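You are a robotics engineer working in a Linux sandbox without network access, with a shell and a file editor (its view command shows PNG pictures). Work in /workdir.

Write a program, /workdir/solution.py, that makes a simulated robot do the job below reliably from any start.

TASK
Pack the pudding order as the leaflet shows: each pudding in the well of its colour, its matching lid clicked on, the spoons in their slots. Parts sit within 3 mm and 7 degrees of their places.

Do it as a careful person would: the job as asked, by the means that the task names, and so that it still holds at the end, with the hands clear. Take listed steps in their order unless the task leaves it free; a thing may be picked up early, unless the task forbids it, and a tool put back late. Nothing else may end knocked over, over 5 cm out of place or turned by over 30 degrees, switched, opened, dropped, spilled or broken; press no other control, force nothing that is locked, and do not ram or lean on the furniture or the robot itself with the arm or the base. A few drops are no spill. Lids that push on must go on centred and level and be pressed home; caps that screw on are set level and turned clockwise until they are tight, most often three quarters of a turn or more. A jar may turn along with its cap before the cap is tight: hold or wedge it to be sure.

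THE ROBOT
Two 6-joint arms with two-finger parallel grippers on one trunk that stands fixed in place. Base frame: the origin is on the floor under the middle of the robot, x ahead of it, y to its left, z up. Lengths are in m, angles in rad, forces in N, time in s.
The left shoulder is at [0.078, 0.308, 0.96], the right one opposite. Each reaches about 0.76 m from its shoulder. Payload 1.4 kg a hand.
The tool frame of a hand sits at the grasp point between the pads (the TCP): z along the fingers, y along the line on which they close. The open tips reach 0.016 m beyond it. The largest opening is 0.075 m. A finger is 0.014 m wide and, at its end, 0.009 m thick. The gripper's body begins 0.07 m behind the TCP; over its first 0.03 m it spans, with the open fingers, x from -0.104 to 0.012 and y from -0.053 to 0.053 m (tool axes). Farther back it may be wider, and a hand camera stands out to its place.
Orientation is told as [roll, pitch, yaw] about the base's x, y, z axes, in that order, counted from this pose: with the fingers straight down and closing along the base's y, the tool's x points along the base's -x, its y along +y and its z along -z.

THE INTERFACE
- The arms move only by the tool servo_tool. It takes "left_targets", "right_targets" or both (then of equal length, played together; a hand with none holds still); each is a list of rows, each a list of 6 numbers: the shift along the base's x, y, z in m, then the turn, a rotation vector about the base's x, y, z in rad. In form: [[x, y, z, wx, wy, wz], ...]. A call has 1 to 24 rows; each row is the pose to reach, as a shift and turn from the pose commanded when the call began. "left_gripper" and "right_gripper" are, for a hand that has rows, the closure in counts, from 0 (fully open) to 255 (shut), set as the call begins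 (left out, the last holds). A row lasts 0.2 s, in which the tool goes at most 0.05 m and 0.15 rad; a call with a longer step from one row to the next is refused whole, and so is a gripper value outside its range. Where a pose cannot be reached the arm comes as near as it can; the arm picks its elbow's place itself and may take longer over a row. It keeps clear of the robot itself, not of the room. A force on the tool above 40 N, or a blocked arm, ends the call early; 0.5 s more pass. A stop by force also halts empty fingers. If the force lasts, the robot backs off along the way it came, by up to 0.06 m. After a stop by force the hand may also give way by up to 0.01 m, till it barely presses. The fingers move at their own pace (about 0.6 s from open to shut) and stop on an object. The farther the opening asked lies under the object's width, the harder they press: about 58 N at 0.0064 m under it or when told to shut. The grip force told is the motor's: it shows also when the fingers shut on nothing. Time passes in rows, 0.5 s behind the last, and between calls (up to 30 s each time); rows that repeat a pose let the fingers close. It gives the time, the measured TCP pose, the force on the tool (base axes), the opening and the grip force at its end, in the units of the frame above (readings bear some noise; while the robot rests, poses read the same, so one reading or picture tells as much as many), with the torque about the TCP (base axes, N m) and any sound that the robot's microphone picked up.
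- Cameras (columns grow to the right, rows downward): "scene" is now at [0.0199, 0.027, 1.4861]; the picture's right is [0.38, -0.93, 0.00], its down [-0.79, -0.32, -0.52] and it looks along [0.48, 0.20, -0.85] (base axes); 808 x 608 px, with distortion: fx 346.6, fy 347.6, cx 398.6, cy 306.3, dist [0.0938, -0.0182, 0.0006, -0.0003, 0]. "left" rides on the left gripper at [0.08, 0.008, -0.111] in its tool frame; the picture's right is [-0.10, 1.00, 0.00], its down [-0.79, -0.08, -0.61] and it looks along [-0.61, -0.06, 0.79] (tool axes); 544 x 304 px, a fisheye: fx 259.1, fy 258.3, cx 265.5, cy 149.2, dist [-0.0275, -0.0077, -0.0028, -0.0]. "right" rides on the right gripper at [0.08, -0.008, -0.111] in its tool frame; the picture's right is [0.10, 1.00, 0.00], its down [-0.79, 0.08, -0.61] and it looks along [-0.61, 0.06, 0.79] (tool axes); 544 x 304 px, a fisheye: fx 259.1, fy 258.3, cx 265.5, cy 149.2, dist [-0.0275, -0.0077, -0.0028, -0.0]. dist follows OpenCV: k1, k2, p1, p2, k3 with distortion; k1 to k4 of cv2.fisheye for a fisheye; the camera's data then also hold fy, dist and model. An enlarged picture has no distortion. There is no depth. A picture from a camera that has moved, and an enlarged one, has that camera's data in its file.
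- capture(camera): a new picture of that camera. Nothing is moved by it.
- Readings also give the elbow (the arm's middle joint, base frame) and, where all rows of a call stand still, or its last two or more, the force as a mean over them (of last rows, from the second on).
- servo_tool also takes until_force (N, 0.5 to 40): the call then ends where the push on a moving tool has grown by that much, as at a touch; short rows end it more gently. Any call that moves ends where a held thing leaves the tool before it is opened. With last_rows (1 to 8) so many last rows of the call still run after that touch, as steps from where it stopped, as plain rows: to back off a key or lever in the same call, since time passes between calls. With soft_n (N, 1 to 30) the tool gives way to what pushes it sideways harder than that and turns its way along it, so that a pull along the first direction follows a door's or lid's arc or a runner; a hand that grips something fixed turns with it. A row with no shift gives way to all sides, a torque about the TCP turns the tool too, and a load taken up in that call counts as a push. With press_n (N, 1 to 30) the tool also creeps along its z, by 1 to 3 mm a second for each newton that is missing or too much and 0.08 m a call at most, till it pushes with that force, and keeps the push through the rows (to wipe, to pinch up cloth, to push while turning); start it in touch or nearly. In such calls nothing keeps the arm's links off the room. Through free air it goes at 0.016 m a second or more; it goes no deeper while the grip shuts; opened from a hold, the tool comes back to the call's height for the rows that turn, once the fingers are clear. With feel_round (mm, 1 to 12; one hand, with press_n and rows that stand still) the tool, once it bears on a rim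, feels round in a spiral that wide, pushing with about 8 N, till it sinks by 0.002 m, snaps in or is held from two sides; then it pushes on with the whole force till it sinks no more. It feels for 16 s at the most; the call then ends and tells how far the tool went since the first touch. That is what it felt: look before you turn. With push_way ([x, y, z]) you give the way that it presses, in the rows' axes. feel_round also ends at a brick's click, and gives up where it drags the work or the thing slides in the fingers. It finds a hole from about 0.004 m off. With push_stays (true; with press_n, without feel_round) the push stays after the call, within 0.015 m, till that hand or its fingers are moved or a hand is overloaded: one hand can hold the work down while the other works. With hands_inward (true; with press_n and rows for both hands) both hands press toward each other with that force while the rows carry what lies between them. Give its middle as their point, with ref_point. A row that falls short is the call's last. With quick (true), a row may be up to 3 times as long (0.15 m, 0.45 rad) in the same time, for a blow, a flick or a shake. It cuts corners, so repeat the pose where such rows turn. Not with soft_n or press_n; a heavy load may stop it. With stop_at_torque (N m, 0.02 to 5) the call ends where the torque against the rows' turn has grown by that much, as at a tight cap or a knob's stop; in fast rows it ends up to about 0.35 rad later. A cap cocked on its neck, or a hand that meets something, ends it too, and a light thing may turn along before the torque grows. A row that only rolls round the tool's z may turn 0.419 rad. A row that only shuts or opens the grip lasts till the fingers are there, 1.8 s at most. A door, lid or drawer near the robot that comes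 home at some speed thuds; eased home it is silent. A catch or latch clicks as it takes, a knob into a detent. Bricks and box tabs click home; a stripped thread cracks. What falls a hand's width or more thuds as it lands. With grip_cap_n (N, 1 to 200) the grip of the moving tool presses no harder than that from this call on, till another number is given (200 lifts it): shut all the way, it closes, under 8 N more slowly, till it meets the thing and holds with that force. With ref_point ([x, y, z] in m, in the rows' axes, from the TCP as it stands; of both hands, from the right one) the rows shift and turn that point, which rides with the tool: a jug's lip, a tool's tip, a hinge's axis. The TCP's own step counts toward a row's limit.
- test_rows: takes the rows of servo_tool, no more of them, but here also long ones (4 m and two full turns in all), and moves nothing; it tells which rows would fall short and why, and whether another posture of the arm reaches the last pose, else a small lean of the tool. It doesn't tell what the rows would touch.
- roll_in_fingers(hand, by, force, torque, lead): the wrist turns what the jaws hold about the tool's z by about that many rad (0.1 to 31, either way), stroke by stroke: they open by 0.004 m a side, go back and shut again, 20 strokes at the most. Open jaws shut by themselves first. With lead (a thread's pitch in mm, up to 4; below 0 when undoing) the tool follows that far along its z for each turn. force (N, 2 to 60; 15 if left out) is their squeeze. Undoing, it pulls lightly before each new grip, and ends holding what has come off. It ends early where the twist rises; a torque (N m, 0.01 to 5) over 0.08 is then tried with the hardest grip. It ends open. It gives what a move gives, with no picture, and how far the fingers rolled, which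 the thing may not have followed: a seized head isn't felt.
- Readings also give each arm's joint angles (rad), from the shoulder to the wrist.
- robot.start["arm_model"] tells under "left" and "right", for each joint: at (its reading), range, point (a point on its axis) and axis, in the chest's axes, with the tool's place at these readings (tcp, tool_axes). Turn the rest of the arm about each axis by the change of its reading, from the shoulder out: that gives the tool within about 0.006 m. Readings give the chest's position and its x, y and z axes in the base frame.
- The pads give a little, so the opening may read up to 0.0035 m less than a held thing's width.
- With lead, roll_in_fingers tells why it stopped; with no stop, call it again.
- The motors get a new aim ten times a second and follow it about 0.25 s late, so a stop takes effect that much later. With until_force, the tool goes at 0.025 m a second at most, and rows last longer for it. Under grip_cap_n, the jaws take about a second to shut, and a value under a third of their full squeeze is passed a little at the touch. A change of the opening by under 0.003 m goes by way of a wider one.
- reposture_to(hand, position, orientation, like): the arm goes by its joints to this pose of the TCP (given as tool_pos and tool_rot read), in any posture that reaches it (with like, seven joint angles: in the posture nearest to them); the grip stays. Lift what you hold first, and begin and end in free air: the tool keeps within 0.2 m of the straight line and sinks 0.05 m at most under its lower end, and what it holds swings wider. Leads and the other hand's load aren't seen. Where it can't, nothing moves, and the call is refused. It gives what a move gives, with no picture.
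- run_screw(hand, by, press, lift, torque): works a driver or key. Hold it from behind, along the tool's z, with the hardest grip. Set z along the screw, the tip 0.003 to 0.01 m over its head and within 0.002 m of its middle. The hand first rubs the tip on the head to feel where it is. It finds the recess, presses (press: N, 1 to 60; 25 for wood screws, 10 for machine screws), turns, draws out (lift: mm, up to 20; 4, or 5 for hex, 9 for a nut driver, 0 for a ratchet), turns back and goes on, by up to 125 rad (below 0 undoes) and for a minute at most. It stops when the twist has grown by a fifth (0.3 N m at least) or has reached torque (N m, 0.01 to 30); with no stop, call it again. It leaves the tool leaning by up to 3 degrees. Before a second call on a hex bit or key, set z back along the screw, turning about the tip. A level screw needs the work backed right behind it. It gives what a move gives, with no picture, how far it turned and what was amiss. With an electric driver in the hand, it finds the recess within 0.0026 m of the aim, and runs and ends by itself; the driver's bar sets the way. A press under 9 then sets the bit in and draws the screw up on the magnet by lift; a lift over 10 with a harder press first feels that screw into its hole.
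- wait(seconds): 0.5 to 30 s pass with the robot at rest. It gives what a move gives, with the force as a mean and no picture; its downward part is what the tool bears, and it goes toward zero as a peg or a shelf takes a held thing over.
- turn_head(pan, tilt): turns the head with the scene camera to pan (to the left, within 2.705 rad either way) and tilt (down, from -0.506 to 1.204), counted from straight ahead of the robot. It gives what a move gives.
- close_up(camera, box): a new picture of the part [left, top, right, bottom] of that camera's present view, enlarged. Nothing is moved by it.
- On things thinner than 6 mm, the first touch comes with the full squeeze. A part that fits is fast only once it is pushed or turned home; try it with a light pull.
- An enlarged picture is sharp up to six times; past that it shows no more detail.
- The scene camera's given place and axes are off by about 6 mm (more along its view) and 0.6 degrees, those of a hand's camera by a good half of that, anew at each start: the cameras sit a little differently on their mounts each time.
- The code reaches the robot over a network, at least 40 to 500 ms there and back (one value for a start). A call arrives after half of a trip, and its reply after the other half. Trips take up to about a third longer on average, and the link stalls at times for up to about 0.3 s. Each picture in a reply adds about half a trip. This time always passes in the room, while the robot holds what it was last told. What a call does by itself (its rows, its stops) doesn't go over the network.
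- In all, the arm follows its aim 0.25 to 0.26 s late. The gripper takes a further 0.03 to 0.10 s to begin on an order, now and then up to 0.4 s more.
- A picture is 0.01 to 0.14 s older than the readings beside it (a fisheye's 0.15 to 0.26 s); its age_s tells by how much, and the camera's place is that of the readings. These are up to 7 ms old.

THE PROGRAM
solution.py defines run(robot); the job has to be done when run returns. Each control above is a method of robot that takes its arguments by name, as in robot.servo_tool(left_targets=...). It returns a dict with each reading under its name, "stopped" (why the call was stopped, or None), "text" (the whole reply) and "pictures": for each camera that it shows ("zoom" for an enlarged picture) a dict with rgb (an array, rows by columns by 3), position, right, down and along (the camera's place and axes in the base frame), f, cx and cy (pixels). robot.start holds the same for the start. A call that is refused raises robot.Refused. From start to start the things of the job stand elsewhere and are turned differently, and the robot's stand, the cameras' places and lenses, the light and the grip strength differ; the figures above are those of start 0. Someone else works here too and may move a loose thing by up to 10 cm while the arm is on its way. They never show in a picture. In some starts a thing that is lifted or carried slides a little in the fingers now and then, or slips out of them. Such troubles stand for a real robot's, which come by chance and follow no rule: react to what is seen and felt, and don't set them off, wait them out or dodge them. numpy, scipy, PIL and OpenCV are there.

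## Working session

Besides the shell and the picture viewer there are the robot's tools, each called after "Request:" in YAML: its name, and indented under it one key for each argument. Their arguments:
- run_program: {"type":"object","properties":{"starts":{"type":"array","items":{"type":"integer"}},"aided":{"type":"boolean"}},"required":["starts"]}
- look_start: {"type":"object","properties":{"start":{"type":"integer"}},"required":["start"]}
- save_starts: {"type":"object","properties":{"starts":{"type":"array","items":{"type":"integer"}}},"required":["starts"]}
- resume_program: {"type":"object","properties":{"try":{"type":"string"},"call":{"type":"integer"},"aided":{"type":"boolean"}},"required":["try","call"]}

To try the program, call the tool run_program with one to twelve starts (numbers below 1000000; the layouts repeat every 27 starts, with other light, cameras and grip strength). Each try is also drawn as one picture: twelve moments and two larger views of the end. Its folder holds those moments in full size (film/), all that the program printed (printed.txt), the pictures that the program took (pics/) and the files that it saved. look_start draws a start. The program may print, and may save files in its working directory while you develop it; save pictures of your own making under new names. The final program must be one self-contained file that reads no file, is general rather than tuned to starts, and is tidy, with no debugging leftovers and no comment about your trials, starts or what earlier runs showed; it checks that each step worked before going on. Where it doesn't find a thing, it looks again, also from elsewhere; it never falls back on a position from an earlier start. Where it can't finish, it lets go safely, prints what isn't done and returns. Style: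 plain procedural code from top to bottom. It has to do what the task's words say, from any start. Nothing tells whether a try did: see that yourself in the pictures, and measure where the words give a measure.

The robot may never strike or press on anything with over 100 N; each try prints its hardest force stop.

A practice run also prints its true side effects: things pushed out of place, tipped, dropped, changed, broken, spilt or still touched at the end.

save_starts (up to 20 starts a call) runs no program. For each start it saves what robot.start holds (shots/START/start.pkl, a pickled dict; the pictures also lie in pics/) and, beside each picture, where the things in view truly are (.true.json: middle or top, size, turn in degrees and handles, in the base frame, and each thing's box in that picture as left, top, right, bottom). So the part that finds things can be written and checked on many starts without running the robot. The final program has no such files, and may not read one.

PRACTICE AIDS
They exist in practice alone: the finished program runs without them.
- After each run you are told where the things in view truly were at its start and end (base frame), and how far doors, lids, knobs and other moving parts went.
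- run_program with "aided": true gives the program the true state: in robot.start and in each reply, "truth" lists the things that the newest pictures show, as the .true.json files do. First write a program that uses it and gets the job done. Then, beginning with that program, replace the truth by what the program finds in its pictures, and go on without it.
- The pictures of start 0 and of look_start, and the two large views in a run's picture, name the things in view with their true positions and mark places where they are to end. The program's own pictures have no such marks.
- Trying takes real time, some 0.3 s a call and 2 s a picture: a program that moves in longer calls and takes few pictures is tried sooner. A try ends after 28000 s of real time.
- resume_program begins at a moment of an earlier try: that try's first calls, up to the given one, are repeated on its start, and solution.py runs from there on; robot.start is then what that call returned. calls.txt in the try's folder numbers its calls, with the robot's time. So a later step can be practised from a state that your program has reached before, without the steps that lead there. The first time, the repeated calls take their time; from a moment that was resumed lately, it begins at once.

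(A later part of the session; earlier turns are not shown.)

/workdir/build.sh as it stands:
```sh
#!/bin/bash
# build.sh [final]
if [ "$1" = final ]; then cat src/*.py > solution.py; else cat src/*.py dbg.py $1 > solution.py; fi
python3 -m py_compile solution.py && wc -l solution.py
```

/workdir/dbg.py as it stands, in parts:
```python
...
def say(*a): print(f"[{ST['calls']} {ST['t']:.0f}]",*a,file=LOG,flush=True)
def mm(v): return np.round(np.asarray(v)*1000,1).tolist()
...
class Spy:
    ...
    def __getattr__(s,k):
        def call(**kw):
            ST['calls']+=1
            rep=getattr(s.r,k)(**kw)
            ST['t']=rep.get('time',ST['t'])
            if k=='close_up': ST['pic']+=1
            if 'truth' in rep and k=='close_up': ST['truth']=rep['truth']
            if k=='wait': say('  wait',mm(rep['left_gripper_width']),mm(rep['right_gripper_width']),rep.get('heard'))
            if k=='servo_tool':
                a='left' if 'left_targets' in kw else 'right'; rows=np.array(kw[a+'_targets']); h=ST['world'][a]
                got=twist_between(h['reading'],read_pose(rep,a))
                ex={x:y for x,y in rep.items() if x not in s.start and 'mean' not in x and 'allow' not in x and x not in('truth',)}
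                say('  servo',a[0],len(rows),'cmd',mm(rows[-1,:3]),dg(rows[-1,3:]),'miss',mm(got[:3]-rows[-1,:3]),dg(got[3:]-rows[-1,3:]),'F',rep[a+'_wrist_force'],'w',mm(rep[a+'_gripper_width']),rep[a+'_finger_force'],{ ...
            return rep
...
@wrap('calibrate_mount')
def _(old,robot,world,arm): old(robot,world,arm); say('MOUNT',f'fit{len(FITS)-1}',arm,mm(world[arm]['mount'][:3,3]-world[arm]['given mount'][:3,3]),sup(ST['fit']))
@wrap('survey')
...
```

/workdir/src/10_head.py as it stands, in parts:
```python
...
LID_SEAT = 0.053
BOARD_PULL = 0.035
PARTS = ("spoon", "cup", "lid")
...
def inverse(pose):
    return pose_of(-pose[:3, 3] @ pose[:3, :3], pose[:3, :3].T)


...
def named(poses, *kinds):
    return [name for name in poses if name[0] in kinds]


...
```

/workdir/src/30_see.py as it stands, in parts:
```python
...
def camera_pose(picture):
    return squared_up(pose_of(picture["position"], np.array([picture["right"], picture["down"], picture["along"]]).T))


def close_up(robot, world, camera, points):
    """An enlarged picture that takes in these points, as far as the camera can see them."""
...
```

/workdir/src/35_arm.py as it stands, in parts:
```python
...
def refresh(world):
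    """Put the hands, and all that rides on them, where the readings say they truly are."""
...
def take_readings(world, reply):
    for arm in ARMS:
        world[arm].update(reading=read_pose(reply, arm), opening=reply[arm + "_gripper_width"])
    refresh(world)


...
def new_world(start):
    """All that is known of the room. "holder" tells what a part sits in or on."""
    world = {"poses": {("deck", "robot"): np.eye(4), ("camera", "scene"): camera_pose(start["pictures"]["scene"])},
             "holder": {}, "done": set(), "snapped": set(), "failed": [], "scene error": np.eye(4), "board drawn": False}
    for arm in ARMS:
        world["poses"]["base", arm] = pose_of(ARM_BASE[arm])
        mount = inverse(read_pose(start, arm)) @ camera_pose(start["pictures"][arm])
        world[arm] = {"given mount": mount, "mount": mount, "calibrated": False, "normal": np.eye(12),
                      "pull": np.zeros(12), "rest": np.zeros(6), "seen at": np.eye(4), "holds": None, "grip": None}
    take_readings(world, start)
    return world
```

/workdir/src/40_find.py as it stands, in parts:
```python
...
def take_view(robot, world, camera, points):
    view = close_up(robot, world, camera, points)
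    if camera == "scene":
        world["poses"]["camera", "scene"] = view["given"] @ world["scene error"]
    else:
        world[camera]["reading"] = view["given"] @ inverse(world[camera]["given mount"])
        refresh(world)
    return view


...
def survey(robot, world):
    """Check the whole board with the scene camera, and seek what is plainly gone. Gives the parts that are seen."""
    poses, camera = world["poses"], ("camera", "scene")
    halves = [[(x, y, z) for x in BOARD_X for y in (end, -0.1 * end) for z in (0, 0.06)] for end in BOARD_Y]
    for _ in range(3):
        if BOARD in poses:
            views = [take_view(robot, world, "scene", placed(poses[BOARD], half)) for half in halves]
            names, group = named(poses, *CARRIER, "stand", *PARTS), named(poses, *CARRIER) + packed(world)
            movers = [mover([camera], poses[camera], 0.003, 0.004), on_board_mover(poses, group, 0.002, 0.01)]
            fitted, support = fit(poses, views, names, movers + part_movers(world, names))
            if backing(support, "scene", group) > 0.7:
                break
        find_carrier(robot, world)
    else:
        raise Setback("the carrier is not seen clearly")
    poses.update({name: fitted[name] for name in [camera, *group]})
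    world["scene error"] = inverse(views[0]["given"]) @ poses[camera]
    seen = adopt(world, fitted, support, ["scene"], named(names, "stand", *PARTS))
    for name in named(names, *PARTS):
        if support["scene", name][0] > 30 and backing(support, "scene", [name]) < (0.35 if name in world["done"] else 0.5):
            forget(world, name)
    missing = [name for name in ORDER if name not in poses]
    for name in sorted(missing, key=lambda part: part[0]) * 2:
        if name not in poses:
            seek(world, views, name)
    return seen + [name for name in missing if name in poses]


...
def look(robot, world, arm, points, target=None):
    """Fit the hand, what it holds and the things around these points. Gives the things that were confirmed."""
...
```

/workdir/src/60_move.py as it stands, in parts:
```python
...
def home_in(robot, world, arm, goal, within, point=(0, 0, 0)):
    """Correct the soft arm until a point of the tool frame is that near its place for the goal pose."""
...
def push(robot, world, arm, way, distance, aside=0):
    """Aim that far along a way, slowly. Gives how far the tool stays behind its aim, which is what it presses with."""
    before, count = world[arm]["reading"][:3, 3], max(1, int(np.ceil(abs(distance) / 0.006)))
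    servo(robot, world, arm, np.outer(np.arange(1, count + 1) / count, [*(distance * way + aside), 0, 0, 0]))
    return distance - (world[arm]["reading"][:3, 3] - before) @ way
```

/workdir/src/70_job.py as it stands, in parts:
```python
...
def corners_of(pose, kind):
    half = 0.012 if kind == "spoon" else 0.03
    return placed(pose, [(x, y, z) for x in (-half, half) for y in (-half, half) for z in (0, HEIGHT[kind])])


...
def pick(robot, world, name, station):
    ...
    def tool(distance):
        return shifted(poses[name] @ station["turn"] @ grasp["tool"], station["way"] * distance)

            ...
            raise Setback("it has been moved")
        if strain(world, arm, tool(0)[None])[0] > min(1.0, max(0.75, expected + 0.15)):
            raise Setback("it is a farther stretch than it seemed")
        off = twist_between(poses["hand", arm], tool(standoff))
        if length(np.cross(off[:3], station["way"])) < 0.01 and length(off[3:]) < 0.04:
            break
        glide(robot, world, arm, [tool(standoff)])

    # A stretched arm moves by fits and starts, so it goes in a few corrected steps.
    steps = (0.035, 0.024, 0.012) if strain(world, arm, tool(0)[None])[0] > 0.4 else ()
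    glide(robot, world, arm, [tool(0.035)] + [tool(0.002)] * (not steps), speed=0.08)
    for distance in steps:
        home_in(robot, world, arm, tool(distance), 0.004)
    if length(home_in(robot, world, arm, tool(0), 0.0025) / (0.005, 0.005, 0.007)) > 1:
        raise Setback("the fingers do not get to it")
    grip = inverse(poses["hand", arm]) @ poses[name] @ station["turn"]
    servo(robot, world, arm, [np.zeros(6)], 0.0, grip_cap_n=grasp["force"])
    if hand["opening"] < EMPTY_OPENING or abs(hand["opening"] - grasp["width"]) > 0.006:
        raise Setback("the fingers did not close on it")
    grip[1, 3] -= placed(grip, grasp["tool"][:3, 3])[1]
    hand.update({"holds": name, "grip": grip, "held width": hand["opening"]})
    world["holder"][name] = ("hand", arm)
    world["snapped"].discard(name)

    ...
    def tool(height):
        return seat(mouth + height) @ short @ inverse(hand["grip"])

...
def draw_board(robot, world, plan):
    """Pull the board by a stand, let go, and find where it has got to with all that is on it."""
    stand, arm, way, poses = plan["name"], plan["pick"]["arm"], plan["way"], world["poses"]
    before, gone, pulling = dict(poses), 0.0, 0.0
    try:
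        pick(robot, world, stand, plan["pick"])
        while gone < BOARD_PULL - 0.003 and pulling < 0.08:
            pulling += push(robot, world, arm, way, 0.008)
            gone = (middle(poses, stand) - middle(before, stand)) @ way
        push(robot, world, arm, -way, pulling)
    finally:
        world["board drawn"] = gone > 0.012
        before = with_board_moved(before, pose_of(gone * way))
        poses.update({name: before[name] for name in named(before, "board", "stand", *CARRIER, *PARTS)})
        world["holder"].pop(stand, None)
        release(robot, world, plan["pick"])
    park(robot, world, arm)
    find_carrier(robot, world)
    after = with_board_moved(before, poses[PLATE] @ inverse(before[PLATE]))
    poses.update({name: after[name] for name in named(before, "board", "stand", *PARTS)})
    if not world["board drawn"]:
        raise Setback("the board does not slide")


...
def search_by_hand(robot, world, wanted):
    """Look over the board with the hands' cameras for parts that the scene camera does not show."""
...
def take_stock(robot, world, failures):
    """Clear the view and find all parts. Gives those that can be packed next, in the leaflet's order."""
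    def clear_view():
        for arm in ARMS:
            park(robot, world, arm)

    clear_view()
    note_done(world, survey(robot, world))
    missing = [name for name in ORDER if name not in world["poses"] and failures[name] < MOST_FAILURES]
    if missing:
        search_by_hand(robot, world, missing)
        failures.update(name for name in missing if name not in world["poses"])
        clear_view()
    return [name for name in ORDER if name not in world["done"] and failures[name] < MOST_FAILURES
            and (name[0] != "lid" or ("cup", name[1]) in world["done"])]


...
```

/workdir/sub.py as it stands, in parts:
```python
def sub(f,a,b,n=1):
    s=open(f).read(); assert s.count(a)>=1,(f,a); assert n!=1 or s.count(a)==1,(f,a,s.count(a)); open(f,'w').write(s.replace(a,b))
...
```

```bash
cd /workdir; cp -r src old/src_031; cat sub.py; cat > tmp/e.py <<'E'
import sys; sys.path.insert(0,'.')
from sub import *
sub('src/40_find.py','''    view = close_up(robot, world, camera, points)
    if camera == "scene":
        world["poses"]["camera", "scene"] = view["given"] @ world["scene error"]
    else:
        world[camera]["reading"] = view["given"] @ inverse(world[camera]["given mount"])
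        refresh(world)
    return view
''','''    """A close-up with its camera's pose up to date. A hand's picture lags, so the hand first comes to rest."""
    if camera != "scene":
        take_readings(world, robot.wait(seconds=0.5))
    view = close_up(robot, world, camera, points)
    if camera == "scene":
        world["poses"]["camera", "scene"] = view["given"] @ world["scene error"]
    return view
''')
sub('src/35_arm.py','''        world[arm] = {"given mount": mount, "mount": mount, "calibrated": False, "normal": np.eye(12),
                      "pull": np.zeros(12), "rest": np.zeros(6), "seen at": np.eye(4), "holds": None, "grip": None}
''','''        world[arm] = {"mount": mount, "calibrated": False, "normal": np.eye(12), "pull": np.zeros(12),
                      "rest": np.zeros(6), "seen at": np.eye(4), "holds": None, "grip": None}
''')
sub('src/35_arm.py','''    """All that is known of the room. "holder" tells what a part sits in or on."""
    world = {"poses": {("deck", "robot"): np.eye(4), ("camera", "scene"): camera_pose(start["pictures"]["scene"])},
             "holder": {}, "done": set(), "snapped": set(), "failed": [], "scene error": np.eye(4), "board drawn": False}
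''','''    """All that is known of the room. "holder" tells what a part sits in or on, and "hidden" holds the parts
    that are out of the scene camera's sight."""
    world = {"poses": {("deck", "robot"): np.eye(4), ("camera", "scene"): camera_pose(start["pictures"]["scene"])},
             "holder": {}, "done": set(), "snapped": set(), "hidden": set(), "failed": [],
             "scene error": np.eye(4), "board drawn": False}
''')
sub('src/40_find.py','''    for name in named(names, *PARTS):
        if support["scene", name][0] > 30 and''','''    world["hidden"].difference_update(seen)
    for name in set(named(names, *PARTS)).difference(world["hidden"], world["holder"].values()):
        if support["scene", name][0] > 30 and''')
sub('src/70_job.py','''        search_by_hand(robot, world, missing)
''','''        world["hidden"].update(missing)
        search_by_hand(robot, world, missing)
''')
sub('src/70_job.py','''    # A stretched arm moves by fits and starts, so it goes in a few corrected steps.
''','''    # A stretched arm moves by fits and starts, so it goes in a few corrected steps and looks once more.
''')
sub('src/70_job.py','''        home_in(robot, world, arm, tool(distance), 0.004)
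''','''        home_in(robot, world, arm, tool(distance), 0.004)
    if steps:
        look(robot, world, arm, corners_of(poses[name], name[0]), name)
''')
sub('src/10_head.py','BOARD_PULL = 0.035','BOARD_PULL = 0.043')
sub('src/70_job.py','''            pulling += push(robot, world, arm, way, 0.008)
''','''            pulling += push(robot, world, arm, way, 0.008 if gone < BOARD_PULL - 0.012 else 0.004)
''')
sub('dbg.py',"mm(world[arm]['mount'][:3,3]-world[arm]['given mount'][:3,3])","mm(world[arm]['mount'][:3,3])")
sub('dbg.py',"if k=='wait': say(","if k=='wait' and kw['seconds']>0.6: say(")
E
python3 tmp/e.py; grep -n "given mount" *.py src/*.py | grep -v "^solution\|^exp"; ./lg.sh 031_start203 268 296 200
```

```text
def sub(f,a,b,n=1):
    s=open(f).read(); assert s.count(a)>=1,(f,a); assert n!=1 or s.count(a)==1,(f,a,s.count(a)); open(f,'w').write(s.replace(a,b))
def cut(f,a,z,b):
    "replace from the start of a up to (not including) z; z=None: to the end"
    s=open(f).read(); i=s.index(a); j=len(s) if z is None else s.index(z,i); open(f,'w').write(s[:i]+b+s[j:])
[246 548] PICK stand:1 r 45 0.015 spin 45.0 cost 2.1 None [673.2,-47.0,748.0] real 1852
[247 565]   servo r 21 cmd [543.0,445.2,-50.7] [-14.2,-44.7,113.1] miss [-1.4,-3.2,2.9] [-0.3,-0.1,-0.4] F [-1.3,-0.3,0.7] w 37.1 0.0 {g: 129}  
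[248 567]   servo r 6 cmd [7.8,5.9,-72.7] [0.3,-0.4,1.5] miss [0.0,2.4,3.3] [-0.1,0.0,-0.2] F [-3.3,-0.6,0.2] w 37.1 0.1   
[249 567] LOOK fit113 r stand:1 ok hand [0.2,-0.6,-2.4] [-0.0,-0.0,-0.2] bias [1.5,-4.3,-11.8] [-1.3,1.7,0.5]  target [-0.1,-0.0,0.0] [-0.0,-0.0,0.0] fix [0.96] r/cuber=0.92
[250 569]   servo r 3 cmd [3.3,3.3,-14.0] [0.2,0.3,0.9] miss [-0.1,0.2,-2.6] [0.1,-0.1,0.6] F [-5.1,-2.0,-0.1] w 37.1 0.0   
[250 569]  homed [0.0,-0.2,2.6] in 0
[251 570]   servo r 2 cmd [2.4,2.2,-6.0] [-0.1,0.0,-0.3] miss [1.0,-0.4,-1.3] [-0.1,0.1,0.1] F [7.8,1.8,-0.9] w 37.1 0.1   
[251 570]  homed [-0.3,1.0,-0.2] in 1
[252 571]   servo r 2 cmd [2.4,3.4,-9.1] [0.1,-0.0,-0.2] miss [-2.4,-0.4,1.2] [-0.1,0.1,0.4] F [-2.3,-1.1,-0.5] w 37.1 0.1   
[253 572]   servo r 2 cmd [2.4,1.1,-2.7] [0.1,-0.1,-0.3] miss [1.0,0.8,-0.7] [0.1,-0.3,0.0] F [-2.0,-1.0,0.3] w 37.1 0.1   
[253 572]  homed [-0.3,-0.6,0.1] in 2
[254 574]   servo r 2 cmd [2.3,2.2,-8.8] [-0.0,0.2,-0.2] miss [0.8,-0.5,0.0] [0.2,-0.1,-0.2] F [-2.8,-0.7,-1.0] w 37.1 0.3   
[254 574]  homed [-0.1,1.0,-2.2] in 1
[255 575]   servo r 1 cmd [0.0,0.0,0.0] [0.0,0.0,0.0] miss [-0.6,0.8,0.3] [-0.0,0.3,0.1] F [-0.9,-2.0,0.1] w 15.4 50.9 {cap: 200,g: 255}  
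[256 576]   servo r 2 cmd [-7.6,2.5,0.0] [0.0,0.0,0.0] miss [6.4,-2.3,0.9] [0.4,-1.3,0.1] F [7.3,0.4,0.0] w 15.5 51.3   
[257 577]   servo r 2 cmd [-7.6,2.5,0.0] [0.0,0.0,0.0] miss [6.6,-2.3,0.8] [0.5,-1.5,-0.1] F [13.7,1.4,0.7] w 15.6 50.7   
[258 578]   servo r 2 cmd [-7.6,2.5,0.0] [0.0,0.0,0.0] miss [6.3,-2.7,-0.1] [0.4,-1.3,-0.0] F [13.2,0.6,-0.1] w 16.1 51.4   
[259 580]   servo r 2 cmd [-7.6,2.5,0.0] [0.0,0.0,0.0] miss [6.8,-1.8,0.5] [0.1,-1.5,-0.2] F [14.9,1.6,-0.5] w 16.3 50.6   
[260 581]   servo r 2 cmd [-7.6,2.5,0.0] [0.0,0.0,0.0] miss [4.4,-2.6,0.9] [-0.0,-0.9,-0.5] F [17.3,1.9,-1.7] w 16.8 51.5   
[261 582]   servo r 2 cmd [-7.6,2.5,0.0] [0.0,0.0,0.0] miss [2.4,-2.1,-0.2] [0.0,-0.2,-0.4] F [18.6,1.8,-1.2] w 16.9 50.7   
[262 583]   servo r 2 cmd [-7.6,2.5,0.0] [0.0,0.0,0.0] miss [0.3,-2.2,-0.4] [-0.2,0.3,-0.4] F [15.8,-0.5,-0.6] w 16.7 51.5   
[263 584]   servo r 2 cmd [-7.6,2.5,0.0] [0.0,0.0,0.0] miss [-1.2,-0.8,-0.4] [-0.0,0.5,-0.5] F [11.8,-1.5,-0.4] w 16.9 50.8   
[264 586]   servo r 2 cmd [-7.6,2.5,0.0] [0.0,0.0,0.0] miss [1.8,-0.9,0.1] [-0.1,-0.1,-0.1] F [13.4,-0.8,-0.4] w 17.3 50.8   
[265 588]   servo r 7 cmd [35.8,-11.6,0.0] [0.0,0.0,0.0] miss [-32.9,8.6,-2.3] [-1.0,6.5,2.2] F [-7.8,-5.9,1.7] w 15.1 51.1   
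[266 589]   servo r 1 cmd [0.0,0.0,0.0] [0.0,0.0,0.0] miss [-1.8,5.9,0.5] [0.2,0.0,-0.1] F [-3.5,-1.3,0.6] w 27.3 0.0 {cap: 200,g: 163}  
[267 591]   servo r 5 cmd [-13.9,-13.7,46.0] [-0.0,-0.0,0.0] miss [1.6,2.7,-4.1] [-0.7,-0.2,-0.3] F [5.2,1.7,-0.1] w 27.3 0.0   
[268 596]   servo r 21 cmd [-383.5,-368.8,104.0] [3.3,34.9,-91.1] miss [-4.0,0.9,0.8] [0.1,-0.6,-0.2] F [0.2,0.7,0.6] w 27.3 0.0   
[269 598]   servo r 6 cmd [-136.4,-90.1,13.8] [7.4,4.8,-26.1] miss [3.4,1.4,-0.9] [0.3,0.2,0.1] F [1.2,0.9,-0.6] w 27.3 0.0   
[273 598] SURVEY fit116 fits 1 carrier 0.95 [-0.2,-0.0] s/cumat=0.95 s/cuman=0.98 s/cucoc=0.95 s/cuber=0.98 s/limat=0.96 s/liman=0.93 s/licoc=0.94 s/liber=0.96 s/sp0=0.95 s/sp1=0.95 s/sp2=0.96 s/sp3=0
```

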